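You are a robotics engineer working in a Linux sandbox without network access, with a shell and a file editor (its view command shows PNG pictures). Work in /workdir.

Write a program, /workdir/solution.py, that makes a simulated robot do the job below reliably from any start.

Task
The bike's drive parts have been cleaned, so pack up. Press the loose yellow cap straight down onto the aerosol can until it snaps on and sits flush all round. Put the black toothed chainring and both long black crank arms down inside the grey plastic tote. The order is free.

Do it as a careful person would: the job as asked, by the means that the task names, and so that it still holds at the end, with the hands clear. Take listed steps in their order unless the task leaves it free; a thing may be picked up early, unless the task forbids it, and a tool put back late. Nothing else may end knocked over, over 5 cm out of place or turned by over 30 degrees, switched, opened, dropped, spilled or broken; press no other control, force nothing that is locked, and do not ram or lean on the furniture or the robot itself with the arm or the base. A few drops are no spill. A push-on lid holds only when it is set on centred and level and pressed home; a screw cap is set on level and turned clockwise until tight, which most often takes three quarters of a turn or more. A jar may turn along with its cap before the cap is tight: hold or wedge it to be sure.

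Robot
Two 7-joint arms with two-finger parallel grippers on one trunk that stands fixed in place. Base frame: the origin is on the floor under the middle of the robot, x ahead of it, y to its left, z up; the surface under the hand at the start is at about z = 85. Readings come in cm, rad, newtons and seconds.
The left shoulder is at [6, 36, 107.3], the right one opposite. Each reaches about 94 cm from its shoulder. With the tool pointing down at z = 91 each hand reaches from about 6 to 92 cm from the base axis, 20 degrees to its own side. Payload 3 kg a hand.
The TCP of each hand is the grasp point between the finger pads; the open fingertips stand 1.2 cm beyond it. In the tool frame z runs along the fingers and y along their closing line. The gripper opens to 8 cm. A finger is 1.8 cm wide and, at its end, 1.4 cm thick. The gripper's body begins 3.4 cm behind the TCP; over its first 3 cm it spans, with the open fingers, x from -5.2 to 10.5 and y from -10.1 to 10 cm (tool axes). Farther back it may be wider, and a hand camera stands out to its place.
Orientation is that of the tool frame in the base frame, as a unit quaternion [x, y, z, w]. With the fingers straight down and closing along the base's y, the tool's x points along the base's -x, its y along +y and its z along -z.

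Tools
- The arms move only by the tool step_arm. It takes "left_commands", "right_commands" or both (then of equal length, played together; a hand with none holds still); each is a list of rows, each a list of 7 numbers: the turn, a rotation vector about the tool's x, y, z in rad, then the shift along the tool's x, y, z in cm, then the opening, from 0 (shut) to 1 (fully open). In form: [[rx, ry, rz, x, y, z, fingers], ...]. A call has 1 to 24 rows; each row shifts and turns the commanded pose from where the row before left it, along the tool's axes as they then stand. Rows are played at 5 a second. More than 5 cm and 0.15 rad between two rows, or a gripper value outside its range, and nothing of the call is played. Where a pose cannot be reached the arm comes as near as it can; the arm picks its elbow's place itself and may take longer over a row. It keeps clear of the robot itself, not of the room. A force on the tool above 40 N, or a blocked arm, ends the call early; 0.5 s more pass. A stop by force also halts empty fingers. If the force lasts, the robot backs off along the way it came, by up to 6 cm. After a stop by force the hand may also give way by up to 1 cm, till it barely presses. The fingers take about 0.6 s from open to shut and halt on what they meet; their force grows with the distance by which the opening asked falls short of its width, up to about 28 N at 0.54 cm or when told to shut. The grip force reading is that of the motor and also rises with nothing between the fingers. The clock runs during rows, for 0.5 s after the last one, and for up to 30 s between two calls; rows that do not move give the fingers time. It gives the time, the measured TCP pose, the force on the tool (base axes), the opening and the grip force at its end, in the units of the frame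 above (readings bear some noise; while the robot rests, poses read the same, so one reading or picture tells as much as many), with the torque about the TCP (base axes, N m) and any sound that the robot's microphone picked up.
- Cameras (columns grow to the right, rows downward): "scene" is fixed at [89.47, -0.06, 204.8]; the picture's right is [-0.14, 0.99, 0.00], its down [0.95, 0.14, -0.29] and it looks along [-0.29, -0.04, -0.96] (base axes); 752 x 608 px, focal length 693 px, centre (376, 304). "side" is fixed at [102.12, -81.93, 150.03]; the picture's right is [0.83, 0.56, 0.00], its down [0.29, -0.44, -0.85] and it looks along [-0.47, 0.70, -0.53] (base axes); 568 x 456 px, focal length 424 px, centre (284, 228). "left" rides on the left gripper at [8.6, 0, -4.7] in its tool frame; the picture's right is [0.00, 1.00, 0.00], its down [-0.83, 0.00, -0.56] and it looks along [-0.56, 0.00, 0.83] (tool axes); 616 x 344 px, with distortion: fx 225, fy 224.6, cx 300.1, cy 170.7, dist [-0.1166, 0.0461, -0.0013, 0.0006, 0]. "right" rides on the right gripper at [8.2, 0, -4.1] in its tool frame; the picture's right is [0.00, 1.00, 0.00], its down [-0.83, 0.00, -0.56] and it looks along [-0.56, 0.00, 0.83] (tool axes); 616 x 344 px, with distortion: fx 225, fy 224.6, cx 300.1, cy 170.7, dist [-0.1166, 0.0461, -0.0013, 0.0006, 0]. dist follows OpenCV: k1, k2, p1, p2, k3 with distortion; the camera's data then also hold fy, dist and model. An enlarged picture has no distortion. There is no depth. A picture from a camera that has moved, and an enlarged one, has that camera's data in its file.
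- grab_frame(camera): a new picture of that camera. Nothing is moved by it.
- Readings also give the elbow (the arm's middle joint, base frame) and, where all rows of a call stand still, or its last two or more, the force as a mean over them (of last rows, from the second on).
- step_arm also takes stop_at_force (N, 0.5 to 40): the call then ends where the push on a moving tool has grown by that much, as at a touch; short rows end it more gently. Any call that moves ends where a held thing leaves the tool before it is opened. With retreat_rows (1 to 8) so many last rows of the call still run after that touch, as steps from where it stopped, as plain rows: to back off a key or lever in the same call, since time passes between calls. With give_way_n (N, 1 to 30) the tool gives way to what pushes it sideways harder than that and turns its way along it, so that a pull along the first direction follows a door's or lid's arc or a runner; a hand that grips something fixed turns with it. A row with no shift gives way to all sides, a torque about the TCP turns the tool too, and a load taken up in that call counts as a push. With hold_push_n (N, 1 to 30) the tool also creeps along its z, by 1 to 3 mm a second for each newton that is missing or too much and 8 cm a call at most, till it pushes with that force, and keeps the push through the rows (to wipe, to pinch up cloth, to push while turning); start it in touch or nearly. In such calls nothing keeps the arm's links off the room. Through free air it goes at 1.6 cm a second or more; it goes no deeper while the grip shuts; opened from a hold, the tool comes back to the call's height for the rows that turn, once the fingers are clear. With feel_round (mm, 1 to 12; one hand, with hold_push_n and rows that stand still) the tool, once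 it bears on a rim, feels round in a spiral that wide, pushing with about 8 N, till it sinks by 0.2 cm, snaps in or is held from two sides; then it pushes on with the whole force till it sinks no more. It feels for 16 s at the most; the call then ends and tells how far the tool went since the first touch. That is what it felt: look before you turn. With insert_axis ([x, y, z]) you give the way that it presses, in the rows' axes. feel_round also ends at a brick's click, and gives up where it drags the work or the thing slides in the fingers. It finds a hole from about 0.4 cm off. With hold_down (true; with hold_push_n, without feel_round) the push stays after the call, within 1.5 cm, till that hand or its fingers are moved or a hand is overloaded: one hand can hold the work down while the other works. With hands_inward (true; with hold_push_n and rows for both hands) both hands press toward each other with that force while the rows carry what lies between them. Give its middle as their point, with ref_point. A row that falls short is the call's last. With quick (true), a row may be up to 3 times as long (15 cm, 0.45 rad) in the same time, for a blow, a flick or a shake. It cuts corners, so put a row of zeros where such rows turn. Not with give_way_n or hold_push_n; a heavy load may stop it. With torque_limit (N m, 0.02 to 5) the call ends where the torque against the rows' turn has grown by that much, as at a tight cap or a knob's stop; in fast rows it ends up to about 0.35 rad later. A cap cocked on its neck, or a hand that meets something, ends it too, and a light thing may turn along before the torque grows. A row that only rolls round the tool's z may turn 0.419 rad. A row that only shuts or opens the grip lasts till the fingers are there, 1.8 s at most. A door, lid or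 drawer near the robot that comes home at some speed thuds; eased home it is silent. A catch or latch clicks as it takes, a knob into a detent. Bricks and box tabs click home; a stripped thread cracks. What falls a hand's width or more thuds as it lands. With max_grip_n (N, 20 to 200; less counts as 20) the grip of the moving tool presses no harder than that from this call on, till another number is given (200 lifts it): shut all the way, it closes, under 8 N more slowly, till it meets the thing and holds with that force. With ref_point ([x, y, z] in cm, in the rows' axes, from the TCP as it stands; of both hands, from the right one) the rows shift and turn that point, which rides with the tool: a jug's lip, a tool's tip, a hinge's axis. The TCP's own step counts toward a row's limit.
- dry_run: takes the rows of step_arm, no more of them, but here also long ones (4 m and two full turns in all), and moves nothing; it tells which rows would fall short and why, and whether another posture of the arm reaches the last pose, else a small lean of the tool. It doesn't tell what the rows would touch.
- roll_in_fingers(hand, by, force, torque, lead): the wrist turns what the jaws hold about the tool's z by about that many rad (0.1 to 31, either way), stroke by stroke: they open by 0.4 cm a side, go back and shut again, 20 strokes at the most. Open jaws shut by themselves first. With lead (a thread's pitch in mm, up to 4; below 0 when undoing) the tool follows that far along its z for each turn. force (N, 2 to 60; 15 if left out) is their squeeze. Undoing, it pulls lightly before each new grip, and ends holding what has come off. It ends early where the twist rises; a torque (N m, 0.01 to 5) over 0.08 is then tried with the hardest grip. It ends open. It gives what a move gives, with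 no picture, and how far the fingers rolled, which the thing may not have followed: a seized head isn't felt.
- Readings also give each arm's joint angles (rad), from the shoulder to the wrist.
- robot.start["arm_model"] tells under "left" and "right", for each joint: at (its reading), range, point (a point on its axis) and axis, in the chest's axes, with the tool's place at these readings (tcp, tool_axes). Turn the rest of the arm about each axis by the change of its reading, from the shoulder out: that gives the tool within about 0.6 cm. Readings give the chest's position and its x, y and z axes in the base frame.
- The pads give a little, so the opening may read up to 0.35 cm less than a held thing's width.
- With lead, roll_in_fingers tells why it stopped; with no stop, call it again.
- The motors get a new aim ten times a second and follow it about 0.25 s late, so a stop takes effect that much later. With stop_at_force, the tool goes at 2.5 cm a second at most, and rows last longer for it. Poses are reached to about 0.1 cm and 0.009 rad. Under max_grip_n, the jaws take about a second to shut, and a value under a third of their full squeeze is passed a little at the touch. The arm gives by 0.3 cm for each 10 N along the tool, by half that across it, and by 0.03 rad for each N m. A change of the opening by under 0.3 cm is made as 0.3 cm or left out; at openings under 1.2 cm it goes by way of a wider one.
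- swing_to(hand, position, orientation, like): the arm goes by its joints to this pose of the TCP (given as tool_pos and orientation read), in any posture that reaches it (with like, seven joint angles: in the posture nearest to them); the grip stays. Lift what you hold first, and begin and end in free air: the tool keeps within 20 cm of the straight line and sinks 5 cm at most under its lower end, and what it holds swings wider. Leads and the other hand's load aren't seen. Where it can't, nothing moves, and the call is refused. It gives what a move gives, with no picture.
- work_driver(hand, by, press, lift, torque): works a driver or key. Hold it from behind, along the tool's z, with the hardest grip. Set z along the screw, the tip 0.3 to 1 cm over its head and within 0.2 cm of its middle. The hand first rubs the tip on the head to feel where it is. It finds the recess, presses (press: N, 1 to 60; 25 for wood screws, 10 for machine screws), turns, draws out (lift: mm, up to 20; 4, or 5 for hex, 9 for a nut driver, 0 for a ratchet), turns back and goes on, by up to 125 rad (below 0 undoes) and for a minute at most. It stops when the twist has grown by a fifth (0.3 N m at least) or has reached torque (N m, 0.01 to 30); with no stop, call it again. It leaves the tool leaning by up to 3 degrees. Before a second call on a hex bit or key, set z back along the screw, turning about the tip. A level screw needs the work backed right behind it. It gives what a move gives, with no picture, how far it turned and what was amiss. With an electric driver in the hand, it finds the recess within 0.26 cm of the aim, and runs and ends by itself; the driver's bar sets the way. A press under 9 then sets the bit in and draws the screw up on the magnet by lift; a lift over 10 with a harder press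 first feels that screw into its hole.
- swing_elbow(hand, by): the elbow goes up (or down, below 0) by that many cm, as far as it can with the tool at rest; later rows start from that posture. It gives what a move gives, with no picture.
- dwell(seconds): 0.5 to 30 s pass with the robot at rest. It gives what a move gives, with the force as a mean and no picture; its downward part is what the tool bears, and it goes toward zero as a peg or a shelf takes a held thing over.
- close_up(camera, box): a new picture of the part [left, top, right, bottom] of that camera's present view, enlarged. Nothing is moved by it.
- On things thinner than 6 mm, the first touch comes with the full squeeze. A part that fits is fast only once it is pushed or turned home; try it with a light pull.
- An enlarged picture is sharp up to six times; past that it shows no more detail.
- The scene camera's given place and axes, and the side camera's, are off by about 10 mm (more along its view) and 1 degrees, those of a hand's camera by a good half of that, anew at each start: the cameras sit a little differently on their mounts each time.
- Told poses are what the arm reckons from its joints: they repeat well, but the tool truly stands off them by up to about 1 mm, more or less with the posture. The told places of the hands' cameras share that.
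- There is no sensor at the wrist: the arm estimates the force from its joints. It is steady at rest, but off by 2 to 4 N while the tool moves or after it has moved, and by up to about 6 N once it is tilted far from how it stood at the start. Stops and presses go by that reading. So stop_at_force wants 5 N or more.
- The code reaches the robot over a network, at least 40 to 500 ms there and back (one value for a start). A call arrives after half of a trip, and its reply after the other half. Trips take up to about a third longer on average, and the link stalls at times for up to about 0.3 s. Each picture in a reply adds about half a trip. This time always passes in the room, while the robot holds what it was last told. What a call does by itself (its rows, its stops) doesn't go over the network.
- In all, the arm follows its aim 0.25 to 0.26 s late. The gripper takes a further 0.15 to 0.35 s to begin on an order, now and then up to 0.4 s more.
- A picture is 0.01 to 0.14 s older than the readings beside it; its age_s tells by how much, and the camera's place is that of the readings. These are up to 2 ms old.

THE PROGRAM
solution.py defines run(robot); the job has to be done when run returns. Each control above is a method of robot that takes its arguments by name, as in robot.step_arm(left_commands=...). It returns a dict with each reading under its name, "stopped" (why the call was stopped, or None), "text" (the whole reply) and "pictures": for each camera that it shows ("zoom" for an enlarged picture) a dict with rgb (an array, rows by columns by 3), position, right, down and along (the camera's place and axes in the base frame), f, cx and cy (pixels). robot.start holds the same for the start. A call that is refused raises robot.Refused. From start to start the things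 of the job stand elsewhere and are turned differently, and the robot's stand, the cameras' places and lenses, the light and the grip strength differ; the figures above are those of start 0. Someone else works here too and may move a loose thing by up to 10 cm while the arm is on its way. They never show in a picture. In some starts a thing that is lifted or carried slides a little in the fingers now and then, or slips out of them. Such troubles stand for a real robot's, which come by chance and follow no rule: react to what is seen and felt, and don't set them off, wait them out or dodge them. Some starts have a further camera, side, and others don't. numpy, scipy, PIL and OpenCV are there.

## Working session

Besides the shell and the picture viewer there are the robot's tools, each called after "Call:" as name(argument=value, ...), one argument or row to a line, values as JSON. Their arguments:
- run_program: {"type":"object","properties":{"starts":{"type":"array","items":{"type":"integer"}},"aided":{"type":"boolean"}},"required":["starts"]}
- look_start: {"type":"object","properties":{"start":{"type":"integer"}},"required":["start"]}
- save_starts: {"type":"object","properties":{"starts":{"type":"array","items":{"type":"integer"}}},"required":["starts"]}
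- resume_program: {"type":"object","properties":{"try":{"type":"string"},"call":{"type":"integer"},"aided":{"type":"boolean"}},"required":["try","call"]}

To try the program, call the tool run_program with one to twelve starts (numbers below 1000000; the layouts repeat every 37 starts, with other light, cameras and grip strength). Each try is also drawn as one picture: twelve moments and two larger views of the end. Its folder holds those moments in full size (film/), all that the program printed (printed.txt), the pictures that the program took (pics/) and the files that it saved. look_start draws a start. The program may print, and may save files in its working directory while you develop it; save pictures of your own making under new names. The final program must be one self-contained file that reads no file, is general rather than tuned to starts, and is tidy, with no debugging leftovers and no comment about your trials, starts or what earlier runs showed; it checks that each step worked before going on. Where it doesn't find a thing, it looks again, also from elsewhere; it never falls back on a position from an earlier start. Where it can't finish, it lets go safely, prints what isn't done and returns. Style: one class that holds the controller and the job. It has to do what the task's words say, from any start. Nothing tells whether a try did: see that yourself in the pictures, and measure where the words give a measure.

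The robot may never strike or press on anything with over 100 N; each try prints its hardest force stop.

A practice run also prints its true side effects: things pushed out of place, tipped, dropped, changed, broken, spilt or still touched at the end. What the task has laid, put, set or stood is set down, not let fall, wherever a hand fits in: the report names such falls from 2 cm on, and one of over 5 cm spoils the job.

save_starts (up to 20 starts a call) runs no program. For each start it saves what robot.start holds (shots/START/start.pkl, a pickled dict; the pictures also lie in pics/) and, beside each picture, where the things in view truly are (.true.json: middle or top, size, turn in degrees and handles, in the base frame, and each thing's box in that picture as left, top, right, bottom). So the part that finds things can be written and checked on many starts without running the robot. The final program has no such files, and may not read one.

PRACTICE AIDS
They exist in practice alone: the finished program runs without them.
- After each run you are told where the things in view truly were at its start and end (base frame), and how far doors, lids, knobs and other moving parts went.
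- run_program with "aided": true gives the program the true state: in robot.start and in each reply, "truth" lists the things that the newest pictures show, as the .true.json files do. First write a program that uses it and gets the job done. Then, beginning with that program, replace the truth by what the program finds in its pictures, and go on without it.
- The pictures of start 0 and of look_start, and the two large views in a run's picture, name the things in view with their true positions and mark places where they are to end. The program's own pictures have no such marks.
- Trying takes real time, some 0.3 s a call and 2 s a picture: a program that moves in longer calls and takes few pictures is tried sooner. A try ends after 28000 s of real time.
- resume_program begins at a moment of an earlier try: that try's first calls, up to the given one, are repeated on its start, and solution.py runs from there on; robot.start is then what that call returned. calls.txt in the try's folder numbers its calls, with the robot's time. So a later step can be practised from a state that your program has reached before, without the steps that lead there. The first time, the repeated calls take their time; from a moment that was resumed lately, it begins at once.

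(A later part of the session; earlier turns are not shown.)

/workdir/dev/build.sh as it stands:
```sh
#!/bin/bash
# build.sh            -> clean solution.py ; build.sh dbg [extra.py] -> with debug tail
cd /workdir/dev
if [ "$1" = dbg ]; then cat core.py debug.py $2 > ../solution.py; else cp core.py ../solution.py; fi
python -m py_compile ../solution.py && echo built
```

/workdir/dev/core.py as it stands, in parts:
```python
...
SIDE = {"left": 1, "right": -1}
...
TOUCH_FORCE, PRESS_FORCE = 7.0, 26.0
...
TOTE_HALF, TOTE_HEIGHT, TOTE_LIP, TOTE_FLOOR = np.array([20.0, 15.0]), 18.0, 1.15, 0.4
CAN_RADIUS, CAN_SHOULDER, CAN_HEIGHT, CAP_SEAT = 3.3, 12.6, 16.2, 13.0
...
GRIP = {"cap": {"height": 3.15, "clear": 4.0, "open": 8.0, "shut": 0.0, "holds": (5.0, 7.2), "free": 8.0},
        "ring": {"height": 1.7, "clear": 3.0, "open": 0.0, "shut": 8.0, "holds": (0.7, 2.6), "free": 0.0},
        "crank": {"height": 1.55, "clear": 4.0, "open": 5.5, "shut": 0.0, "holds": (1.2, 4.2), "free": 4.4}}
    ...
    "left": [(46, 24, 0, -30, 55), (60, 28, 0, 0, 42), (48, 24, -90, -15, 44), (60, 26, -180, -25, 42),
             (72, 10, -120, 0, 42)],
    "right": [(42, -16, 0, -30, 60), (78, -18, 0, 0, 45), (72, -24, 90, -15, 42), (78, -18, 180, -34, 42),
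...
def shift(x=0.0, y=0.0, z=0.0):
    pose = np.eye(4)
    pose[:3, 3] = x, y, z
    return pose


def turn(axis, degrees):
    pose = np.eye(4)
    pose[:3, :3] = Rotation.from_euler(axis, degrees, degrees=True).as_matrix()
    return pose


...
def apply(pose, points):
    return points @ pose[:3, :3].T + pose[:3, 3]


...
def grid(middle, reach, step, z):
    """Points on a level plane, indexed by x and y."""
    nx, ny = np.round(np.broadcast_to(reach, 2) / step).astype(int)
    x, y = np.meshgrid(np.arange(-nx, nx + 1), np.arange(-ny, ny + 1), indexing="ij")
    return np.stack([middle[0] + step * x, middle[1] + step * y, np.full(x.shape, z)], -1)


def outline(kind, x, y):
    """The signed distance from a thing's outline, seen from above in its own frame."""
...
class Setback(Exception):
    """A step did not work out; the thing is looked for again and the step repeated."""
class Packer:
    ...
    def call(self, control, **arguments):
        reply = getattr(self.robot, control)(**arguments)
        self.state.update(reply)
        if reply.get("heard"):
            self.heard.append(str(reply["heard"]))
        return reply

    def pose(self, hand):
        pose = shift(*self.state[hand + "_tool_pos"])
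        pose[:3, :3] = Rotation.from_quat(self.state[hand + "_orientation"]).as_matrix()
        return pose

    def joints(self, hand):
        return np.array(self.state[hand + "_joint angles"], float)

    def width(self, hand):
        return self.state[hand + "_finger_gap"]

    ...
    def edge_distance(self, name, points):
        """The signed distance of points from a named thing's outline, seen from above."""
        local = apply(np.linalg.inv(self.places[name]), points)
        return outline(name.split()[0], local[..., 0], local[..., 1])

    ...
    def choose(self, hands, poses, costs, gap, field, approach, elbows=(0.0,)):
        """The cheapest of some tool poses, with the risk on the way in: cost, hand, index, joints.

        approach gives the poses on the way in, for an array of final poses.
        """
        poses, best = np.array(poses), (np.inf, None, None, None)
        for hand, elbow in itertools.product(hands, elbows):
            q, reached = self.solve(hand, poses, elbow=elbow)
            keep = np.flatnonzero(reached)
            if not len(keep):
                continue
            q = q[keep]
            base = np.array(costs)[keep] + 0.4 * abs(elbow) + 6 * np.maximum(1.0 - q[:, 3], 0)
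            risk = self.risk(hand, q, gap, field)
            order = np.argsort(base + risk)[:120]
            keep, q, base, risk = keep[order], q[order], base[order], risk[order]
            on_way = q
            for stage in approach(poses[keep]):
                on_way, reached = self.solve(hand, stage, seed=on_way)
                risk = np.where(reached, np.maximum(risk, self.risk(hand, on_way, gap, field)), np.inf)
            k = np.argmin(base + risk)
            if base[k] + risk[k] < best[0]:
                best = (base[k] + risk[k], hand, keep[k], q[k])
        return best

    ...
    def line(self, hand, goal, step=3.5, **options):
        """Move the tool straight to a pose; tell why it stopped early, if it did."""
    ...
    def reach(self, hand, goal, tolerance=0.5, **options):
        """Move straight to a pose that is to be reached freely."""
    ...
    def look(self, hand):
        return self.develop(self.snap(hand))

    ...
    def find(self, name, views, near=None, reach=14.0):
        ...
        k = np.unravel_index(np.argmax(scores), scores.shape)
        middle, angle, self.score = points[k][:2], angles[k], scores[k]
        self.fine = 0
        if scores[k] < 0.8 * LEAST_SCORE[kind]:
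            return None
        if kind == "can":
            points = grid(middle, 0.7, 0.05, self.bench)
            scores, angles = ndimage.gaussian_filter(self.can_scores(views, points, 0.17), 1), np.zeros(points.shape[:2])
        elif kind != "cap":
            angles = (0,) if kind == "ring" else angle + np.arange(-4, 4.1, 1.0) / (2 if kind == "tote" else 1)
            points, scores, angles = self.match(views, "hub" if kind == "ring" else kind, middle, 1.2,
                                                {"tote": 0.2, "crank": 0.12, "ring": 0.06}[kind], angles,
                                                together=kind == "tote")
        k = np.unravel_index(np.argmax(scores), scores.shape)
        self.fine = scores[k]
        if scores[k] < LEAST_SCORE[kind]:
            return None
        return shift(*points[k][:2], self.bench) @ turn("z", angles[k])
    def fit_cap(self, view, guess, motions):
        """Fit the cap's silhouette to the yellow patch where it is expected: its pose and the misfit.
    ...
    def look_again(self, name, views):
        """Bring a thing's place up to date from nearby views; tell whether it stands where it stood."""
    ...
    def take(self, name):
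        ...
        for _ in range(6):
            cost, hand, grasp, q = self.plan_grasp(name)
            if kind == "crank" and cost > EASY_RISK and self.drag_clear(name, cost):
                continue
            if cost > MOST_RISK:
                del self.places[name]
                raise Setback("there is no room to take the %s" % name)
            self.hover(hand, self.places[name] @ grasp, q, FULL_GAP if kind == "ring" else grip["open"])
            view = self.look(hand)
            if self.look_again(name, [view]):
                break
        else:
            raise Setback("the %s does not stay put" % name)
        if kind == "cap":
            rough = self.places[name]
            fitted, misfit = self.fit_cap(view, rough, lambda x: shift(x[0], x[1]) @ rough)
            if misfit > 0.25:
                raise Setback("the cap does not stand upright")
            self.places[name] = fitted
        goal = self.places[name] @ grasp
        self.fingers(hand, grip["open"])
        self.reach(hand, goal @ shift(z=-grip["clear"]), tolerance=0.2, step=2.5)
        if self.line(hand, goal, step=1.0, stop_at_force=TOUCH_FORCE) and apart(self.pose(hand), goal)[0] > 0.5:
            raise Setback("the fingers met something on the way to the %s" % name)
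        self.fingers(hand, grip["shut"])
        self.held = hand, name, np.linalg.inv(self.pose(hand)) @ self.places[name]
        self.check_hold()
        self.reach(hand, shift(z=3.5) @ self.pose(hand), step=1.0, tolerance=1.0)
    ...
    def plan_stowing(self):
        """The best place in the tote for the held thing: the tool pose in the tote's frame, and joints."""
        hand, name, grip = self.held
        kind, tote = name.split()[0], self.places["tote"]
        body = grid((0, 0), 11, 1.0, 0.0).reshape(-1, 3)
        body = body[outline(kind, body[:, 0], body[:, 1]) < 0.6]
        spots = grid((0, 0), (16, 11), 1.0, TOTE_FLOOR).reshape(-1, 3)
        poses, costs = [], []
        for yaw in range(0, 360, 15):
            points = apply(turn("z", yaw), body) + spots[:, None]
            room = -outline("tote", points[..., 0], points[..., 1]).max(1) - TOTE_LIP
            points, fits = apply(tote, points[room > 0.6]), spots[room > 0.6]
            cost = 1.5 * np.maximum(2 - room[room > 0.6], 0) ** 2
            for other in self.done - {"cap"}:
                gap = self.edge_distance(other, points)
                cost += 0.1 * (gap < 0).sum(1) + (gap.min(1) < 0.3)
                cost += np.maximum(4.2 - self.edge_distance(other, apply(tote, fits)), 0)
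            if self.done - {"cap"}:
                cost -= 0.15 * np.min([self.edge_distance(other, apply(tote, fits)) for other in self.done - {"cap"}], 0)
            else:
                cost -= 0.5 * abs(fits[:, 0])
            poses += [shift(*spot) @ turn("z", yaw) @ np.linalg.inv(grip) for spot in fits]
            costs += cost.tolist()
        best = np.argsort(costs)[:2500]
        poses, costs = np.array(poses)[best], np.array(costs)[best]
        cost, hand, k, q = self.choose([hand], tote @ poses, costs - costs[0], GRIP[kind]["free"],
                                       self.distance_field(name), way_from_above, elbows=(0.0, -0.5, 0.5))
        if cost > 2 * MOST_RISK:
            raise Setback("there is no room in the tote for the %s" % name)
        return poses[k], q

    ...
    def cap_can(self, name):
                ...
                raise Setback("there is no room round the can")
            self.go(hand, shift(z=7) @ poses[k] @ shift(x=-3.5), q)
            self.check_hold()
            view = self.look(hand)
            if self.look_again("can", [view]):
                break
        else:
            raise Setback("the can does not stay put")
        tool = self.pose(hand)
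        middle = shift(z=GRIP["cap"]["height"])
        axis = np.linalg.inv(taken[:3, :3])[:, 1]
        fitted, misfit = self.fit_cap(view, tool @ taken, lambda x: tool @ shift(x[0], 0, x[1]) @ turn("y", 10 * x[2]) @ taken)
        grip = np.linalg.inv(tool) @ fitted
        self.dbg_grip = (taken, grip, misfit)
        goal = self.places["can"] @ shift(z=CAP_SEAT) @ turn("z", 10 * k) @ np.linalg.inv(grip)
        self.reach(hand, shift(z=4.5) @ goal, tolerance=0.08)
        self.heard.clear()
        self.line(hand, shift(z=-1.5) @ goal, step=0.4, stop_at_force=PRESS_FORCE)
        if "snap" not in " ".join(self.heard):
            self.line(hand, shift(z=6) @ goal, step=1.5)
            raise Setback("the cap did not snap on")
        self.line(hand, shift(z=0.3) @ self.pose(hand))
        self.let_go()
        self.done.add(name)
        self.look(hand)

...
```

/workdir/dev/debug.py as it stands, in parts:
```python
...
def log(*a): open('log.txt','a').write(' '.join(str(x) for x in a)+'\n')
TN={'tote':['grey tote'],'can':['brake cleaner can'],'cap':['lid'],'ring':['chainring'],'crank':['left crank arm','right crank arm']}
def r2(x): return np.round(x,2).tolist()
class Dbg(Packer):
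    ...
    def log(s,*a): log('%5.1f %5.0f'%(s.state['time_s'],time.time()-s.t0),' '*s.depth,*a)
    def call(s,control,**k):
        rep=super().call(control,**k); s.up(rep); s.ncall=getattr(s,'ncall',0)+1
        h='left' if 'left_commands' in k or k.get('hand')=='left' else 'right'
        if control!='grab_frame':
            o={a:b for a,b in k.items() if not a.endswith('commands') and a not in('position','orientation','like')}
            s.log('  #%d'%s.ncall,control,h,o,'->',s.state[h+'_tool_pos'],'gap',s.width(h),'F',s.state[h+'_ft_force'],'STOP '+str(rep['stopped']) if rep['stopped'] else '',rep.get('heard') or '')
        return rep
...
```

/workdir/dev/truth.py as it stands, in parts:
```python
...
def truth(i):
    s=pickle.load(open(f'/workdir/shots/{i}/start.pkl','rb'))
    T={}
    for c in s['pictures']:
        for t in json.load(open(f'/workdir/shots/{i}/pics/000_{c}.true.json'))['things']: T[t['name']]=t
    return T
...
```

```bash
cd /workdir/dev; python - <<'E'
s=open('core.py').read()
def rep(a,b):
    global s
    assert s.count(a)==1,(s.count(a),a)
    s=s.replace(a,b)
rep("(72, 10, -120, 0, 42)],","(70, 12, -135, -10, 42), (38, 12, -135, -25, 45)],")
rep('''            base = np.array(costs)[keep] + 0.4 * abs(elbow) + 6 * np.maximum(1.0 - q[:, 3], 0)
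''','''            base = (np.array(costs)[keep] + 0.4 * abs(elbow) + 6 * np.maximum(1.0 - q[:, 3], 0)
                    + 0.03 * np.maximum(-SIDE[hand] * poses[keep, 1, 3], 0) + 0.05 * abs(q[:, 6]))
''')
rep('''        elif kind != "cap":
            angles''','''        elif kind == "cap":
            rough = shift(*middle, self.bench)
            if near is None:
                return rough
            fitted, misfit = self.fit_cap(views[0], rough, lambda x: shift(x[0], x[1]) @ rough)
            return fitted if misfit < 0.35 else None
        else:
            angles''')
rep('''            view = self.look(hand)
            if self.look_again(name, [view]):
                break
        else:
            raise Setback("the %s does not stay put" % name)
        if kind == "cap":
            rough = self.places[name]
            fitted, misfit = self.fit_cap(view, rough, lambda x: shift(x[0], x[1]) @ rough)
            if misfit > 0.25:
                raise Setback("the cap does not stand upright")
            self.places[name] = fitted
''','''            if self.look_again(name, [self.look(hand)]):
                break
        else:
            raise Setback("the %s does not stay put" % name)
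''')
a=s.index("        body = grid((0, 0), 11, 1.0, 0.0)"); b=s.index("        best = np.argsort(costs)[:2500]")
s=s[:a]+'''        body = grid((0, 0), 11, 1.0, 0.0).reshape(-1, 3)
        body = body[outline(kind, body[:, 0], body[:, 1]) < 0.6]
        tips = apply(np.linalg.inv(grip), np.array([[0, y * GRIP[kind]["free"] / 2, 1] for y in (-1.7, -1.2, 1.2, 1.7)]))
        spots = grid((0, 0), (16, 11), 1.0, TOTE_FLOOR).reshape(-1, 3)
        packed, poses, costs = self.done - {"cap"}, [], []
        for yaw in range(0, 360, 15):
            points = apply(turn("z", yaw), np.vstack([body, tips])) + spots[:, None]
            room = -outline("tote", points[..., 0], points[..., 1]).max(1) - TOTE_LIP
            points, fits = apply(tote, points[room > 0.6]), spots[room > 0.6]
            cost = 1.5 * np.maximum(2 - room[room > 0.6], 0) ** 2
            for other in packed:
                gap = self.edge_distance(other, points).min(1)
                cost += np.interp(gap, [-5, 0, 0.5, 6], [3.5, 1, 0.6, 0] if other == "ring" else [7, 6, 1, 0])
            if not packed:
                cost += 0.6 * apply(tote, fits)[:, 1] * SIDE[hand] if kind == "ring" else -0.3 * abs(fits[:, 0])
            poses += [shift(*spot) @ turn("z", yaw) @ np.linalg.inv(grip) for spot in fits]
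            costs += cost.tolist()
'''+s[b:]
a=s.index("        tool = self.pose(hand)\n        middle = shift(z=GRIP"); b=s.index('        self.line(hand, shift(z=0.3) @ self.pose(hand))')
s=s[:a]+'''        tool, squeeze = self.pose(hand), np.diag([1, self.width(hand) / (2 * CAN_RADIUS), 1, 1])
        fitted, misfit = self.fit_cap(view, tool @ taken, lambda x: (
            tool @ shift(x[0], x[1], x[2]) @ turn("y", 10 * x[3]) @ squeeze @ taken))
        grip = np.linalg.inv(squeeze) @ np.linalg.inv(tool) @ fitted
        goal = self.places["can"] @ shift(z=CAP_SEAT) @ turn("z", 10 * k) @ np.linalg.inv(grip)
        self.reach(hand, shift(z=4.5) @ goal, tolerance=0.12)
        self.heard.clear()
        if not self.line(hand, shift(z=1.2) @ goal, step=0.5, stop_at_force=TOUCH_FORCE):
            self.line(hand, shift(z=-3) @ goal, step=0.4, stop_at_force=PRESS_FORCE)
        if "snap" not in " ".join(self.heard):
            self.line(hand, shift(z=6) @ goal, step=1.5)
            raise Setback("the cap did not snap on")
'''+s[b:]
open('core.py','w').write(s)
d=open('debug.py').read()
d=d.replace("        rep=super().call(control,**k);","        if control=='swing_to': s.log('   joints',r2(s.joints(k['hand'])),'like',r2(k['like']))\n        rep=super().call(control,**k);")
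d=d.replace("'STOP '+str(rep['stopped'])","'STOP '+str(rep['stopped'])[:130]")
d=d.replace("def r2(x): return np.round(x,2).tolist()","def r2(x): return np.round(np.array(x,float),2).tolist()")
open('debug.py','w').write(d)
E
./build.sh dbg
```

```text
built
```

Call:
run_program(
  starts=[4,21,10,3,13,35],
  aided=true,
)

```text
start 4: the program ran to its end; ended at 198 s after 102 calls; force stops 0; side effects: left crank is still touched; picture: runs/010_start4/film.png
truly, at the start (base frame, cm): brake cleaner can middle [31.2, 6.6, 93.1], turned 131.0 degrees; chainring middle [69.7, 24.0, 86.0], turned 95.0 degrees; grey tote middle [39.0, -20.0, 94.0], turned -90.0 degrees; left crank arm middle [86.9, -10.8, 86.2], turned 5.0 degrees; right crank arm middle [91.5, -25.8, 86.2], turned 10.0 degrees; harness branch middle [57.9, 9.9, 86.9]; harness branch middle [58.2, 9.4, 86.5]; green harness display connector middle [57.0, 5.1, 87.6], turned -59.0 degrees; yellow-ringed harness brake connector middle [55.7, 7.8, 86.4], turned -121.0 degrees; wiring harness middle [54.5, 8.9, 85.7], turned 163.0 degrees; harness branch middle [58.3, 9.7, 85.8]; lid middle [38.0, 30.0, 87.3], turned -90.0 degrees; blue-ringed harness throttle connector middle [55.9, 5.3, 86.8], turned -80.0 degrees; harness branch middle [58.9, 9.0, 85.9]
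truly, at the end (base frame, cm): brake cleaner can middle [31.2, 6.6, 93.1], turned 132.0 degrees; chainring middle [41.0, -27.2, 86.4], turned 50.0 degrees; grey tote middle [39.0, -20.0, 94.0], turned -90.0 degrees; left crank arm middle [35.2, -14.2, 112.5], turned -135.0 degrees; right crank arm middle [91.5, -25.8, 86.2], turned 10.0 degrees; lid middle [31.2, 6.6, 100.3], turned -88.0 degrees; yellow harness brake connector middle [54.9, 3.9, 86.5], turned -60.0 degrees; green harness display connector middle [57.0, 5.1, 87.6], turned -59.0 degrees; blue-ringed harness throttle connector middle [55.9, 5.3, 86.8], turned -80.0 degrees; right brake handle middle [61.3, -4.4, 86.2], turned to -0.0 degrees (shut 0.0, open 22.0); left brake handle middle [63.3, -16.2, 86.2], turned to -0.0 degrees (shut 0.0, open 22.0); yellow-ringed harness brake connector middle [55.7, 7.8, 86.4], turned -121.0 degrees; left brake lever middle [65.2, -9.8, 86.5], turned -90.0 degrees; wiring harness middle [54.5, 8.9, 85.7], turned 163.0 degrees; harness main connector middle [59.4, 3.8, 85.6], turned 56.0 degrees; brake lever lead middle [64.9, -9.2, 85.5]
truly, parts that move: motor spindle turns from 0 (shut) to 360 (open) degrees: -0 at the start, -0 to -0 on the way, -0 at the end; right barrel adjuster turns from 0 (shut) to 1800 (open) degrees: 0 at the start, 0 to 0 on the way, 0 at the end; left brake handle turns from 0 (shut) to 22 (open) degrees: -0 at the start, -0 to -0 on the way, -0 at the end; left barrel adjuster turns from 0 (shut) to 1800 (open) degrees: 0 at the start, 0 to 0 on the way, 0 at the end; right brake handle turns from 0 (shut) to 22 (open) degrees: -0 at the start, -0 to -0 on the way, -0 at the end
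Setback: the tote is no longer where it was
ap_can if name == "cap" else self.pack, name):
                            ~~~~~~~~~~~~^^^^^^^^^^^^^^^^^^^^^^^^^^^^^^^^^^^^^^^^^^^^^^^^^^^^
  File "solution.py", line 958, in attempt
    step(*arguments)
    ~~~~^^^^^^^^^^^^
  File "solution.py", line 1036, in g
    try: return f(s,*a,**k)
                ~^^^^^^^^^^
  File "solution.py", line 883, in pack
    spot, q = self.plan_stowing()
              ~~~~~~~~~~~~~~~~~^^
  File "solution.py", line 850, in plan_stowing
    kind, tote = name.split()[0], self.places["tote"]
                                  ~~~~~~~~~~~^^^^^^^^
KeyError: 'tote'

start 21: the program ran to its end; ended at 300 s after 149 calls; force stops 0; side effects: none; picture: runs/010_start21/film.png
truly, at the start (base frame, cm): brake cleaner can middle [31.0, 17.3, 93.1], turned 75.0 degrees; chainring middle [69.7, 29.0, 86.0], turned 95.0 degrees; grey tote middle [39.0, -15.0, 94.0], turned -90.0 degrees; left crank arm middle [86.9, -5.8, 86.2], turned 5.0 degrees; right crank arm middle [58.8, -27.1, 86.2], turned 95.0 degrees
truly, at the end (base frame, cm): brake cleaner can middle [30.6, 16.8, 93.1], turned 73.0 degrees; chainring middle [40.8, -23.2, 86.4], turned 34.0 degrees; grey tote middle [39.0, -15.0, 94.0], turned -90.0 degrees; left crank arm middle [36.2, -8.9, 86.7], turned 151.0 degrees; right crank arm middle [43.1, -7.0, 86.6], turned -44.0 degrees
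truly, parts that move: motor spindle turns from 0 (shut) to 360 (open) degrees: -0 at the start, -0 to -0 on the way, -0 at the end; right barrel adjuster turns from 0 (shut) to 1800 (open) degrees: 0 at the start, 0 to 0 on the way, 0 at the end; left brake handle turns from 0 (shut) to 22 (open) degrees: -0 at the start, -0 to -0 on the way, -0 at the end; left barrel adjuster turns from 0 (shut) to 1800 (open) degrees: 0 at the start, 0 to 0 on the way, 0 at the end; right brake handle turns from 0 (shut) to 22 (open) degrees: -0 at the start, -0 to -0 on the way, -0 at the end
The can is capped and the parts are in the tote.

start 10: the program ran to its end; ended at 322 s after 149 calls; force stops 0; side effects: left crank is still touched; picture: runs/010_start10/film.png
truly, at the start (base frame, cm): brake cleaner can middle [47.2, 22.3, 93.1], turned -117.0 degrees; chainring middle [69.7, 24.0, 86.0], turned 95.0 degrees; grey tote middle [39.0, -20.0, 94.0], turned -90.0 degrees; left crank arm middle [86.9, -10.8, 86.2], turned 5.0 degrees; right crank arm middle [97.5, -32.9, 86.2], turned -1.0 degrees; lock ring middle [55.0, -48.0, 90.0], turned -90.0 degrees; lid middle [38.0, 30.0, 87.3], turned -90.0 degrees
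truly, at the end (base frame, cm): brake cleaner can middle [47.0, 22.0, 93.1], turned -118.0 degrees; chainring middle [41.3, -26.9, 86.4], turned 56.0 degrees; grey tote middle [39.0, -20.0, 94.0], turned -90.0 degrees; left crank arm middle [34.8, -12.8, 112.4], turned -135.0 degrees; right crank arm middle [97.5, -32.9, 86.2], turned -1.0 degrees; yellow harness brake connector middle [54.9, 3.9, 86.5], turned -60.0 degrees; green harness display connector middle [57.0, 5.1, 87.6], turned -59.0 degrees; blue-ringed harness throttle connector middle [55.9, 5.3, 86.8], turned -80.0 degrees; lid middle [47.0, 22.0, 100.3], turned -131.0 degrees; right brake handle middle [61.3, -4.4, 86.2], turned to -0.0 degrees (shut 0.0, open 22.0); yellow-ringed harness brake connector middle [55.7, 7.8, 86.4], turned -121.0 degrees; left brake handle middle [63.3, -16.2, 86.2], turned to -0.0 degrees (shut 0.0, open 22.0); wiring harness middle [54.5, 8.9, 85.7], turned 163.0 degrees; harness main connector middle [59.4, 3.8, 85.6], turned 56.0 degrees; left brake lever middle [65.2, -9.8, 86.5], turned -90.0 degrees; brake lever lead middle [64.9, -9.2, 85.5]
truly, parts that move: motor spindle turns from 0 (shut) to 360 (open) degrees: -0 at the start, -0 to -0 on the way, -0 at the end; right barrel adjuster turns from 0 (shut) to 1800 (open) degrees: 0 at the start, 0 to 0 on the way, 0 at the end; left brake handle turns from 0 (shut) to 22 (open) degrees: -0 at the start, -0 to -0 on the way, -0 at the end; left barrel adjuster turns from 0 (shut) to 1800 (open) degrees: 0 at the start, 0 to 0 on the way, 0 at the end; right brake handle turns from 0 (shut) to 22 (open) degrees: -0 at the start, -0 to -0 on the way, -0 at the end; run button slides from 0 (shut) to 4 (open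) mm: -0 at the start, -0 to -0 on the way, -0 at the end
Setback: there is no room to take the crank 1
Setback: the tote is no longer where it was
ap_can if name == "cap" else self.pack, name):
                            ~~~~~~~~~~~~^^^^^^^^^^^^^^^^^^^^^^^^^^^^^^^^^^^^^^^^^^^^^^^^^^^^
  File "solution.py", line 958, in attempt
    step(*arguments)
    ~~~~^^^^^^^^^^^^
  File "solution.py", line 1036, in g
    try: return f(s,*a,**k)
                ~^^^^^^^^^^
  File "solution.py", line 883, in pack
    spot, q = self.plan_stowing()
              ~~~~~~~~~~~~~~~~~^^
  File "solution.py", line 850, in plan_stowing
    kind, tote = name.split()[0], self.places["tote"]
                                  ~~~~~~~~~~~^^^^^^^^
KeyError: 'tote'

start 3: the program ran to its end; ended at 412 s after 216 calls; force stops 0; side effects: right crank is still touched; picture: runs/010_start3/film.png
truly, at the start (base frame, cm): brake cleaner can middle [25.6, 15.4, 93.1], turned -103.0 degrees; chainring middle [61.3, 36.5, 86.0], turned -178.0 degrees; grey tote middle [34.0, -10.0, 94.0], turned -90.0 degrees; left crank arm middle [81.9, -0.8, 86.2], turned 5.0 degrees; right crank arm middle [63.0, -24.4, 86.2], turned -25.0 degrees; harness branch middle [52.9, 19.9, 86.9]; harness branch middle [53.2, 19.4, 86.5]
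truly, at the end (base frame, cm): brake cleaner can middle [25.6, 15.4, 93.1], turned -103.0 degrees; chainring middle [35.8, -17.5, 86.4], turned 122.0 degrees; grey tote middle [34.0, -10.0, 94.0], turned -90.0 degrees; left crank arm middle [81.9, -0.8, 86.2], turned 5.0 degrees; right crank arm middle [33.1, -1.3, 112.5], turned 45.0 degrees; yellow harness brake connector middle [49.9, 13.9, 86.5], turned -60.0 degrees; green harness display connector middle [52.0, 15.1, 87.6], turned -59.0 degrees; blue-ringed harness throttle connector middle [50.9, 15.3, 86.8], turned -80.0 degrees; right brake handle middle [56.3, 5.6, 86.2], turned to -0.0 degrees (shut 0.0, open 22.0); left brake handle middle [58.3, -6.2, 86.2], turned to -0.0 degrees (shut 0.0, open 22.0); yellow-ringed harness brake connector middle [50.7, 17.8, 86.4], turned -121.0 degrees; wiring harness middle [49.5, 18.9, 85.7], turned 163.0 degrees; harness main connector middle [54.4, 13.8, 85.6], turned 56.0 degrees; left brake lever middle [60.2, 0.2, 86.5], turned -90.0 degrees; brake lever lead middle [59.9, 0.8, 85.5]; harness cable middle [54.0, 16.9, 85.9]
truly, parts that move: motor spindle turns from 0 (shut) to 360 (open) degrees: -0 at the start, -0 to -0 on the way, -0 at the end; right barrel adjuster turns from 0 (shut) to 1800 (open) degrees: 0 at the start, 0 to 0 on the way, 0 at the end; right brake handle turns from 0 (shut) to 22 (open) degrees: -0 at the start, -0 to -0 on the way, -0 at the end; left brake handle turns from 0 (shut) to 22 (open) degrees: -0 at the start, -0 to -0 on the way, -0 at the end; left barrel adjuster turns from 0 (shut) to 1800 (open) degrees: 0 at the start, 0 to 0 on the way, 0 at the end; bike degreaser bottle trigger turns from 0 (shut) to 20 (open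) degrees: -0 at the start, -0 to -0 on the way, -0 at the end; charger power switch turns from 0 (shut) to 44 (open) degrees: -0 at the start, -0 to -0 on the way, -0 at the end
Setback: there is no room to take the cap
Setback: there is no room to take the cap
Setback: there is no room to take the cap
Setback: there is no room to take the cap
Setback: the tote is no longer where it was
ap_can if name == "cap" else self.pack, name):
                            ~~~~~~~~~~~~^^^^^^^^^^^^^^^^^^^^^^^^^^^^^^^^^^^^^^^^^^^^^^^^^^^^
  File "solution.py", line 958, in attempt
    step(*arguments)
    ~~~~^^^^^^^^^^^^
  File "solution.py", line 1036, in g
    try: return f(s,*a,**k)
                ~^^^^^^^^^^
  File "solution.py", line 883, in pack
    spot, q = self.plan_stowing()
              ~~~~~~~~~~~~~~~~~^^
  File "solution.py", line 850, in plan_stowing
    kind, tote = name.split()[0], self.places["tote"]
                                  ~~~~~~~~~~~^^^^^^^^
KeyError: 'tote'

start 13: the program ran to its end; ended at 214 s after 110 calls; force stops 0; side effects: right crank is still touched; picture: runs/010_start13/film.png
truly, at the start (base frame, cm): brake cleaner can middle [33.3, 18.0, 93.1], turned 77.0 degrees; chainring middle [64.7, 24.0, 86.0], turned 95.0 degrees; grey tote middle [34.0, -20.0, 94.0], turned -90.0 degrees; left crank arm middle [81.9, -10.8, 86.2], turned 5.0 degrees; right crank arm middle [59.7, -28.2, 86.2], turned 84.0 degrees; lid middle [33.0, 30.0, 87.3], turned -90.0 degrees; harness branch middle [52.9, 9.9, 86.9]; harness branch middle [53.2, 9.4, 86.5]
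truly, at the end (base frame, cm): brake cleaner can middle [33.3, 17.9, 93.1], turned 77.0 degrees; chainring middle [36.8, -26.6, 86.4], turned 50.0 degrees; grey tote middle [34.6, -19.3, 94.0], turned -90.0 degrees; left crank arm middle [81.9, -10.8, 86.2], turned 5.0 degrees; right crank arm middle [30.8, -10.3, 112.0], turned 46.0 degrees; lid middle [33.3, 17.9, 100.3], turned -87.0 degrees; yellow harness brake connector middle [49.9, 3.9, 86.5], turned -60.0 degrees; green harness display connector middle [52.0, 5.1, 87.6], turned -59.0 degrees; right brake handle middle [56.3, -4.5, 86.2], turned to -0.0 degrees (shut 0.0, open 22.0); yellow-ringed harness brake connector middle [50.7, 7.8, 86.4], turned -121.0 degrees; wiring harness middle [49.5, 8.9, 85.7], turned 163.0 degrees; left brake handle middle [58.3, -16.2, 86.2], turned to -0.0 degrees (shut 0.0, open 22.0); harness main connector middle [54.4, 3.7, 85.6], turned 56.0 degrees; harness cable middle [54.0, 6.8, 85.9]; left brake lever middle [60.2, -9.8, 86.5], turned -90.0 degrees; harness branch middle [52.9, 9.9, 86.9]
truly, parts that move: run button slides from 0 (shut) to 4 (open) mm: -0 at the start, -0 to -0 on the way, -0 at the end; motor spindle turns from 0 (shut) to 360 (open) degrees: -0 at the start, -0 to -0 on the way, -0 at the end; right barrel adjuster turns from 0 (shut) to 1800 (open) degrees: 0 at the start, 0 to 0 on the way, 0 at the end; left brake handle turns from 0 (shut) to 22 (open) degrees: -0 at the start, -0 to -0 on the way, -0 at the end; left barrel adjuster turns from 0 (shut) to 1800 (open) degrees: 0 at the start, 0 to 0 on the way, 0 at the end; right brake handle turns from 0 (shut) to 22 (open) degrees: -0 at the start, -0 to -0 on the way, -0 at the end
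Setback: the tote is no longer where it was
ap_can if name == "cap" else self.pack, name):
                            ~~~~~~~~~~~~^^^^^^^^^^^^^^^^^^^^^^^^^^^^^^^^^^^^^^^^^^^^^^^^^^^^
  File "solution.py", line 958, in attempt
    step(*arguments)
    ~~~~^^^^^^^^^^^^
  File "solution.py", line 1036, in g
    try: return f(s,*a,**k)
                ~^^^^^^^^^^
  File "solution.py", line 883, in pack
    spot, q = self.plan_stowing()
              ~~~~~~~~~~~~~~~~~^^
  File "solution.py", line 850, in plan_stowing
    kind, tote = name.split()[0], self.places["tote"]
                                  ~~~~~~~~~~~^^^^^^^^
KeyError: 'tote'

start 35: the program ran to its end; ended at 308 s after 146 calls; force stops 0; side effects: none; picture: runs/010_start35/film.png
truly, at the start (base frame, cm): brake cleaner can middle [40.4, 35.8, 93.1], turned 98.0 degrees; chainring middle [60.4, 20.8, 86.0], turned 88.0 degrees; grey tote middle [44.0, -25.0, 94.0], turned -90.0 degrees; left crank arm middle [91.9, -15.8, 86.2], turned 5.0 degrees; right crank arm middle [71.9, -33.2, 86.2], turned 13.0 degrees; test lead plug middle [59.1, 36.6, 85.5], turned 96.0 degrees; lid middle [43.0, 25.0, 87.3], turned -90.0 degrees; run button middle [77.0, 49.8, 91.1], slid to -0.0 (shut 0.0, open 0.4)
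truly, at the end (base frame, cm): brake cleaner can middle [40.4, 35.8, 93.1], turned 99.0 degrees; chainring middle [46.0, -30.2, 86.4], turned 44.0 degrees; grey tote middle [44.0, -25.0, 94.0], turned -90.0 degrees; left crank arm middle [43.9, -15.1, 86.6], turned 151.0 degrees; right crank arm middle [40.0, -21.2, 87.8], turned -45.0 degrees; lid middle [40.4, 35.8, 100.3], turned -57.0 degrees
truly, parts that move: run button slides from 0 (shut) to 4 (open) mm: -0 at the start, -0 to -0 on the way, -0 at the end; motor spindle turns from 0 (shut) to 360 (open) degrees: -0 at the start, -0 to -0 on the way, -0 at the end; right barrel adjuster turns from 0 (shut) to 1800 (open) degrees: 0 at the start, 0 to 0 on the way, 0 at the end; left brake handle turns from 0 (shut) to 22 (open) degrees: -0 at the start, -0 to -0 on the way, -0 at the end; right brake handle turns from 0 (shut) to 22 (open) degrees: -0 at the start, -0 to -0 on the way, -0 at the end; left barrel adjuster turns from 0 (shut) to 1800 (open) degrees: 0 at the start, 0 to 0 on the way, 0 at the end; display power button slides from 0 (shut) to 4 (open) mm: -0 at the start, -0 to -0 on the way, -0 at the end; assist minus button slides from 0 (shut) to 4 (open) mm: -0 at the start, -0 to -0 on the way, -0 at the end
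Setback: the fingers met something on the way to the ring
The can is capped and the parts are in the tote.
```

```bash
cd /workdir; ls runs; tail -qn1 runs/010*/log.txt
```

```text
003_start0
004_start0
005_start0
005_start21
005_start3
005_start4
006_start0
007_start0
008_start0
009_start0
010_start10
010_start13
010_start21
010_start3
010_start35
010_start4
320.4   420  END
213.3   304  END
300.1   399  END
411.5   522  END
308.2   448  END
197.4   279  END
```

```bash
cd /workdir; cat > dev/lg.sh <<'E'
#!/bin/bash
# lg.sh run pattern
for d in /workdir/runs/$1*; do echo "== $(basename $d)"; grep -E "$2" $d/log.txt | sed -E 's/ +/ /g; s/\(truth.*tilt ([0-9]+)\)/t\1/; s/, /,/g; s/the force on the tool changed.*/FORCE/' | cut -c1-${3:-170}; done
E
chmod +x dev/lg.sh; dev/lg.sh 010 "calibrate|find|fit_cap|SETBACK|snap|drag" 120
```

```text
== 010_start10
 34.9 39 calibrate left True 84.97 [7.76,-0.17,-3.81] [1.35,0.08]
 75.9 90 calibrate right True 85.17 [7.68,0.17,-4.35] [0.93,0.44]
 75.9 100 find tote ([39.05,-19.8],90) score 2.91 2.81 ERR [0.05,0.2] -179.5 t0 9.8s
 75.9 100 find cap ([37.7,30.15],0) score 0.99 0.0 ERR [-0.3,0.15] t0 0.1s
 75.9 128 find can ([47.25,22.2],0) score 0.46 0.55 ERR [0.05,-0.1] t0 27.6s
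 75.9 128 find ring ([69.62,23.97],0) score 0.7 0.82 ERR [-0.08,-0.03] t0 0.3s
 75.9 132 find crank 1 ([96.98,-32.73],-1) score 0.87 0.91 ERR [-0.52,0.17] 0.0 t0 3.4s
 75.9 136 find crank 2 ([86.75,-10.92],5) score 0.87 0.88 ERR [-0.15,-0.12] 0.0 t0 4.6s
107.7 160 fit_cap [38.09,30.09,87.45] tilt 0.0 misfit 0.29 ERR [0.09,0.09] t0
107.7 160 find cap ([38.09,30.09],0) score 0.99 0.0 ERR [0.09,0.09] t0 0.0s
122.3 181 find can ([47.35,22.25],0) score 0.44 0.48 ERR [0.15,-0.05] t0 0.1s
122.3 181 fit_cap [49.81,25.33,106.58] tilt 19.58 misfit 0.14 ERR [0.41,0.43] t1
130.9 196 #61 step_arm right {'stop_at_force': 26.0} -> [46.69,21.42,101.47] gap 6.54 F [0.2,1.9,1.7] STOP stopped in ro
154.4 221 find ring ([69.56,24.03],0) score 0.61 0.84 ERR [-0.14,0.03] t0 0.0s
178.3 255 find tote ([38.8,-20.25],90) score 0.64 0.64 ERR [-0.2,-0.25] 179.5 t0 0.3s
197.3 277 drag_clear crank 1
197.3 278 SETBACK there is no room to take the crank 1
197.3 278 SETBACK there is no room to take the crank 1
268.7 350 find tote ([39.05,-19.8],90) score 3.22 3.08 ERR [0.05,0.2] -179.5 t0 5.4s
268.7 360 find can None score 0.17 0.09 10.1s
268.7 363 find crank 1 ([86.75,-10.8],5) score 0.91 0.9 ERR [-0.15,0.0] 0.0 t0 3.0s
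268.7 367 find crank 2 ([96.77,-32.73],-1) score 0.89 0.92 ERR [-0.73,0.17] 0.0 t0 3.3s
299.9 389 find crank 1 ([86.63,-10.8],5) score 0.81 0.81 ERR [-0.27,0.0] 0.0 t0 0.1s
316.9 413 find tote ([38.85,-18.7],90) score 0.52 0.5 ERR [-0.15,1.3] 179.5 t0 0.2s
320.4 420 find tote None score 0.51 0.49 0.3s
320.4 420 SETBACK the tote is no longer where it was
== 010_start13
 31.1 35 calibrate left True 85.16 [9.08,0.05,-4.92] [0.59,0.96]
 64.4 77 calibrate right True 84.92 [8.06,0.1,-4.12] [0.94,0.91]
 64.4 83 find tote ([33.85,-20.0],90) score 2.38 2.44 ERR [-0.15,0.0] -179.5 t0 6.5s
 64.4 84 find cap ([32.3,30.15],0) score 0.99 0.0 ERR [-0.7,0.15] t0 0.2s
 64.4 103 find can ([32.95,18.1],0) score 0.51 0.42 ERR [-0.35,0.1] t0 19.7s
 64.4 104 find ring ([64.43,24.09],0) score 0.69 0.84 ERR [-0.27,0.09] t0 0.4s
 64.4 114 find crank 1 ([59.75,-28.35],85) score 0.93 0.93 ERR [0.05,-0.15] 1.0 t0 10.3s
 64.4 124 find crank 2 ([81.92,-10.8],5) score 0.89 0.88 ERR [0.02,0.0] 0.0 t0 10.0s
 97.8 149 fit_cap [33.04,30.18,87.19] tilt 0.0 misfit 0.13 ERR [0.04,0.18] t0
 97.8 149 find cap ([33.04,30.18],0) score 0.99 0.0 ERR [0.04,0.18] t0 0.0s
110.0 169 find can ([33.45,17.95],0) score 0.47 0.49 ERR [0.15,-0.05] t0 0.1s
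110.0 169 fit_cap [34.89,21.47,106.52] tilt 15.24 misfit 0.1 ERR [0.19,0.47] t0
117.3 181 #62 step_arm right {'stop_at_force': 26.0} -> [33.22,17.57,100.8] gap 6.44 F [-1.4,0.7,-3.6] STOP stopped in r
139.3 205 find ring ([64.61,24.03],0) score 0.66 0.86 ERR [-0.09,0.03] t0 0.0s
161.4 238 find tote ([34.75,-19.35],90) score 0.67 0.68 ERR [0.15,-0.05] 179.5 t0 0.3s
164.2 245 find tote ([34.75,-19.55],90) score 0.73 0.7 ERR [0.15,-0.25] -180.0 t0 0.4s
198.9 284 find crank 1 ([59.63,-28.35],84) score 0.87 0.9 ERR [-0.07,-0.15] 0.0 t0 0.1s
213.3 304 find tote None score 0.44 0.41 0.3s
213.3 304 SETBACK the tote is no longer where it was
== 010_start21
 28.6 35 calibrate left True 85.15 [9.18,-0.15,-5.13] [0.62,0.51]
 61.9 77 calibrate right True 85.01 [7.6,0.15,-4.44] [0.92,0.53]
 61.9 84 find tote ([39.05,-15.05],90) score 4.01 3.88 ERR [0.05,-0.05] -179.5 t0 7.0s
 61.9 84 find cap ([37.7,34.65],0) score 0.99 0.0 ERR [-0.3,-0.35] t0 0.1s
 61.9 102 find can ([30.8,17.4],0) score 0.43 0.4 ERR [-0.2,0.1] t0 18.0s
 61.9 103 find ring ([69.65,29.01],0) score 0.69 0.82 ERR [-0.05,0.01] t0 0.4s
 61.9 110 find crank 1 ([58.85,-27.33],96) score 0.92 0.92 ERR [0.05,-0.23] 1.0 t0 7.8s
 61.9 121 find crank 2 ([86.87,-5.97],5) score 0.84 0.86 ERR [-0.03,-0.17] 0.0 t0 10.1s
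 94.7 144 fit_cap [38.0,35.21,87.28] tilt 0.0 misfit 0.19 ERR [0.0,0.21] t0
 94.7 144 find cap ([38.0,35.21],0) score 0.99 0.0 ERR [0.0,0.21] t0 0.0s
106.6 161 find can ([30.8,17.45],0) score 0.56 0.47 ERR [-0.2,0.15] t0 0.1s
106.6 161 fit_cap [32.63,20.61,105.78] tilt 6.33 misfit 0.27 ERR [0.13,0.41] t0
113.4 173 #62 step_arm right {'stop_at_force': 26.0} -> [31.01,17.44,101.21] gap 6.55 F [1.4,-1.7,3.8] STOP stopped in r
133.2 196 find ring ([69.65,29.13],0) score 0.65 0.83 ERR [-0.05,0.13] t0 0.0s
155.1 223 find tote ([39.05,-15.3],90) score 0.55 0.55 ERR [0.05,-0.3] 179.5 t0 0.3s
172.4 244 drag_clear crank 1
190.3 263 find crank 1 ([58.97,-27.57],93) score 0.74 0.76 ERR [0.17,-0.47] -2.0 t0 0.1s
208.2 288 find crank 1 ([72.72,-24.1],72) score 0.72 0.73 ERR [0.22,-0.4] -3.0 t0 0.1s
217.4 300 find crank 1 ([72.39,-23.83],75) score 0.81 0.83 ERR [-0.11,-0.13] 0.0 t0 0.1s
232.4 321 find tote ([39.05,-15.05],90) score 0.72 0.68 ERR [0.05,-0.05] -179.5 t0 0.3s
260.2 348 find crank 2 ([87.02,-5.85],5) score 0.73 0.75 ERR [0.12,-0.05] 0.0 t0 0.1s
277.5 372 find tote ([39.05,-14.85],90) score 0.69 0.69 ERR [0.05,0.15] -179.5 t0 0.3s
== 010_start3
 29.8 40 calibrate left True 85.09 [9.01,-0.5,-5.2] [0.83,0.52]
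 62.2 88 calibrate right True 85.05 [9.23,0.13,-5.3] [0.88,0.82]
 62.2 101 find tote ([33.9,-9.9],90) score 3.14 3.07 ERR [-0.1,0.1] -180.0 t0 12.9s
 62.2 101 find cap ([32.75,40.5],0) score 0.99 0.0 ERR [-0.25,0.5] t0 0.1s
 62.2 115 find can ([25.65,15.35],0) score 0.41 0.39 ERR [0.05,-0.05] t0 13.8s
 62.2 115 find ring ([61.31,36.45],0) score 0.7 0.8 ERR [0.01,-0.05] t0 0.1s
 62.2 118 find crank 1 ([62.9,-24.42],-24) score 0.89 0.91 ERR [-0.1,-0.02] 1.0 t0 2.9s
 62.2 121 find crank 2 ([81.47,-0.9],5) score 0.87 0.87 ERR [-0.43,-0.1] 0.0 t0 3.0s
 62.2 121 SETBACK there is no room to take the cap
 62.2 121 SETBACK there is no room to take the cap
148.6 212 find tote ([34.1,-9.9],90) score 3.73 3.68 ERR [0.1,0.1] -179.5 t0 5.7s
148.6 212 find cap ([32.3,40.05],0) score 0.99 0.0 ERR [-0.7,0.05] t0 0.1s
148.6 222 find can ([25.7,15.3],0) score 0.38 0.35 ERR [0.1,-0.1] t0 9.7s
148.6 222 find ring ([61.34,36.45],0) score 0.71 0.81 ERR [0.04,-0.05] t0 0.1s
148.6 225 find crank 1 ([62.78,-24.3],-25) score 0.91 0.91 ERR [-0.22,0.1] 0.0 t0 3.1s
148.6 228 find crank 2 ([81.8,-0.9],5) score 0.89 0.88 ERR [-0.1,-0.1] 0.0 t0 3.1s
148.6 228 SETBACK there is no room to take the cap
148.6 228 SETBACK there is no room to take the cap
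232.8 307 find tote ([33.9,-9.9],90) score 2.97 2.93 ERR [-0.1,0.1] -180.0 t0 4.5s
232.8 308 find cap ([33.2,40.05],0) score 0.99 0.0 ERR [0.2,0.05] t0 0.1s
232.8 316 find can ([25.45,15.35],0) score 0.44 0.46 ERR [-0.15,-0.05] t0 8.2s
232.8 316 find ring ([61.31,36.54],0) score 0.7 0.79 ERR [0.01,0.04] t0 0.1s
232.8 318 find crank 1 ([62.9,-24.42],-25) score 0.91 0.92 ERR [-0.1,-0.02] 0.0 t0 2.5s
232.8 321 find crank 2 ([81.44,-0.69],6) score 0.81 0.83 ERR [-0.46,0.11] 1.0 t0 2.4s
232.8 321 SETBACK there is no room to take the cap
232.8 321 SETBACK there is no room to take the cap
307.5 394 find tote ([34.1,-9.9],90) score 2.4 2.33 ERR [0.1,0.1] -179.5 t0 5.3s
307.5 394 find cap ([32.3,40.5],0) score 0.99 0.0 ERR [-0.7,0.5] t0 0.1s
307.5 402 find can ([25.4,15.25],0) score 0.33 0.32 ERR [-0.2,-0.15] t0 8.5s
307.5 402 find ring ([61.25,36.57],0) score 0.73 0.82 ERR [-0.05,0.07] t0 0.1s
307.5 405 find crank 1 ([62.78,-24.3],-25) score 0.9 0.91 ERR [-0.22,0.1] 0.0 t0 2.5s
307.5 407 find crank 2 ([81.47,-0.66],5) score 0.87 0.88 ERR [-0.43,0.14] 0.0 t0 2.2s
307.5 407 SETBACK there is no room to take the cap
307.5 407 SETBACK there is no room to take the cap
341.2 434 find ring ([61.19,36.51],0) score 0.65 0.84 ERR [-0.11,0.01] t0 0.0s
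364.0 464 find tote ([33.9,-10.35],90) score 0.57 0.56 ERR [-0.1,-0.35] -179.5 t0 0.3s
397.4 500 find crank 1 ([62.78,-24.3],-24) score 0.91 0.92 ERR [-0.22,0.1] 1.0 t0 0.1s
411.5 522 find tote None score 0.5 0.44 0.3s
411.5 522 SETBACK the tote is no longer where it was
== 010_start35
 33.4 37 calibrate left True 84.96 [8.51,0.08,-4.94] [0.24,0.35]
 71.6 83 calibrate right True 85.08 [8.64,0.29,-3.88] [1.09,0.87]
 71.6 93 find tote ([44.0,-24.75],90) score 3.08 3.0 ERR [0.0,0.25] -179.5 t0 9.8s
 71.6 93 find cap ([43.1,24.75],0) score 0.99 0.0 ERR [0.1,-0.25] t0 0.1s
 71.6 116 find can ([40.5,35.75],0) score 0.49 0.47 ERR [0.1,-0.05] t0 23.8s
 71.6 117 find ring ([60.47,20.76],0) score 0.71 0.82 ERR [0.07,-0.04] t0 0.5s
 71.6 126 find crank 1 ([91.94,-15.75],5) score 0.92 0.91 ERR [0.04,0.05] 0.0 t0 8.9s
 71.6 133 find crank 2 ([71.81,-33.18],12) score 0.85 0.93 ERR [-0.09,0.02] -1.0 t0 6.6s
109.6 161 fit_cap [43.07,25.15,87.36] tilt 0.0 misfit 0.22 ERR [0.07,0.15] t0
109.6 161 find cap ([43.07,25.15],0) score 0.98 0.0 ERR [0.07,0.15] t0 0.0s
122.9 182 find can ([40.35,35.7],0) score 0.58 0.45 ERR [-0.05,-0.1] t0 0.1s
122.9 182 fit_cap [44.21,35.96,106.88] tilt 8.57 misfit 0.1 ERR [0.21,0.06] t0
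129.8 193 #63 step_arm left {'stop_at_force': 26.0} -> [40.23,35.66,101.11] gap 6.45 F [1.1,0.7,-3.7] STOP stopped in ro
139.9 208 find ring ([60.35,20.82],0) score 0.59 0.83 ERR [-0.05,0.02] t0 0.0s
146.6 220 SETBACK the fingers met something on the way to the ring
146.6 220 SETBACK the fingers met something on the way to the ring
155.6 252 find ring ([68.15,24.99],0) score 0.6 0.75 ERR [-0.15,-0.11] t0 0.0s
160.8 270 find ring ([68.27,25.05],0) score 0.62 0.82 ERR [-0.03,-0.05] t0 0.0s
184.1 314 find tote ([43.75,-25.2],90) score 0.54 0.53 ERR [-0.25,-0.2] -179.5 t0 0.3s
223.1 348 find crank 1 ([91.94,-15.75],5) score 0.8 0.79 ERR [0.04,0.05] 0.0 t0 0.1s
243.1 373 find tote ([43.95,-24.95],90) score 0.65 0.66 ERR [-0.05,0.05] -179.5 t0 0.3s
268.3 403 find crank 2 ([71.69,-33.18],13) score 0.83 0.92 ERR [-0.21,0.02] 0.0 t0 0.1s
283.4 423 find tote ([43.95,-24.95],90) score 0.73 0.73 ERR [-0.05,0.05] -179.5 t0 0.3s
== 010_start4
 27.7 38 calibrate left True 85.0 [9.12,-0.53,-5.51] [1.03,0.66]
 58.8 80 calibrate right True 84.99 [8.57,0.45,-4.42] [0.61,0.89]
 58.8 94 find tote ([39.05,-19.8],90) score 3.45 3.3 ERR [0.05,0.2] -179.5 t0 13.4s
 58.8 94 find cap ([37.7,30.6],0) score 0.99 0.0 ERR [-0.3,0.6] t0 0.2s
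 58.8 112 find can ([31.3,6.55],0) score 0.41 0.37 ERR [0.1,-0.05] t0 17.6s
 58.8 112 find ring ([69.56,24.12],0) score 0.69 0.82 ERR [-0.14,0.12] t0 0.1s
 58.8 115 find crank 1 ([86.87,-10.8],5) score 0.9 0.89 ERR [-0.03,0.0] 0.0 t0 3.2s
 58.8 118 find crank 2 ([91.49,-25.89],9) score 0.88 0.91 ERR [-0.01,-0.09] -1.0 t0 2.8s
 90.8 140 fit_cap [37.97,30.16,87.27] tilt 0.0 misfit 0.16 ERR [-0.03,0.16] t0
 90.8 140 find cap ([37.97,30.16],0) score 0.98 0.0 ERR [-0.03,0.16] t0 0.0s
103.2 161 find can ([31.25,6.6],0) score 0.57 0.53 ERR [0.05,0.0] t0 0.1s
103.2 161 fit_cap [33.13,9.91,106.84] tilt 1.16 misfit 0.75 ERR [0.13,0.41] t0
109.0 169 #59 step_arm right {'stop_at_force': 26.0} -> [31.22,6.63,100.82] gap 6.46 F [-1.2,0.6,-0.3] STOP stopped in r
127.5 191 find ring ([69.68,24.12],0) score 0.64 0.84 ERR [-0.02,0.12] t0 0.0s
148.5 221 find tote ([39.05,-20.25],90) score 0.61 0.58 ERR [0.05,-0.25] -180.0 t0 0.4s
183.2 259 find crank 1 ([86.99,-10.8],5) score 0.82 0.81 ERR [0.09,0.0] 0.0 t0 0.1s
197.4 279 find tote None score 0.47 0.47 0.3s
197.4 279 SETBACK the tote is no longer where it was
```

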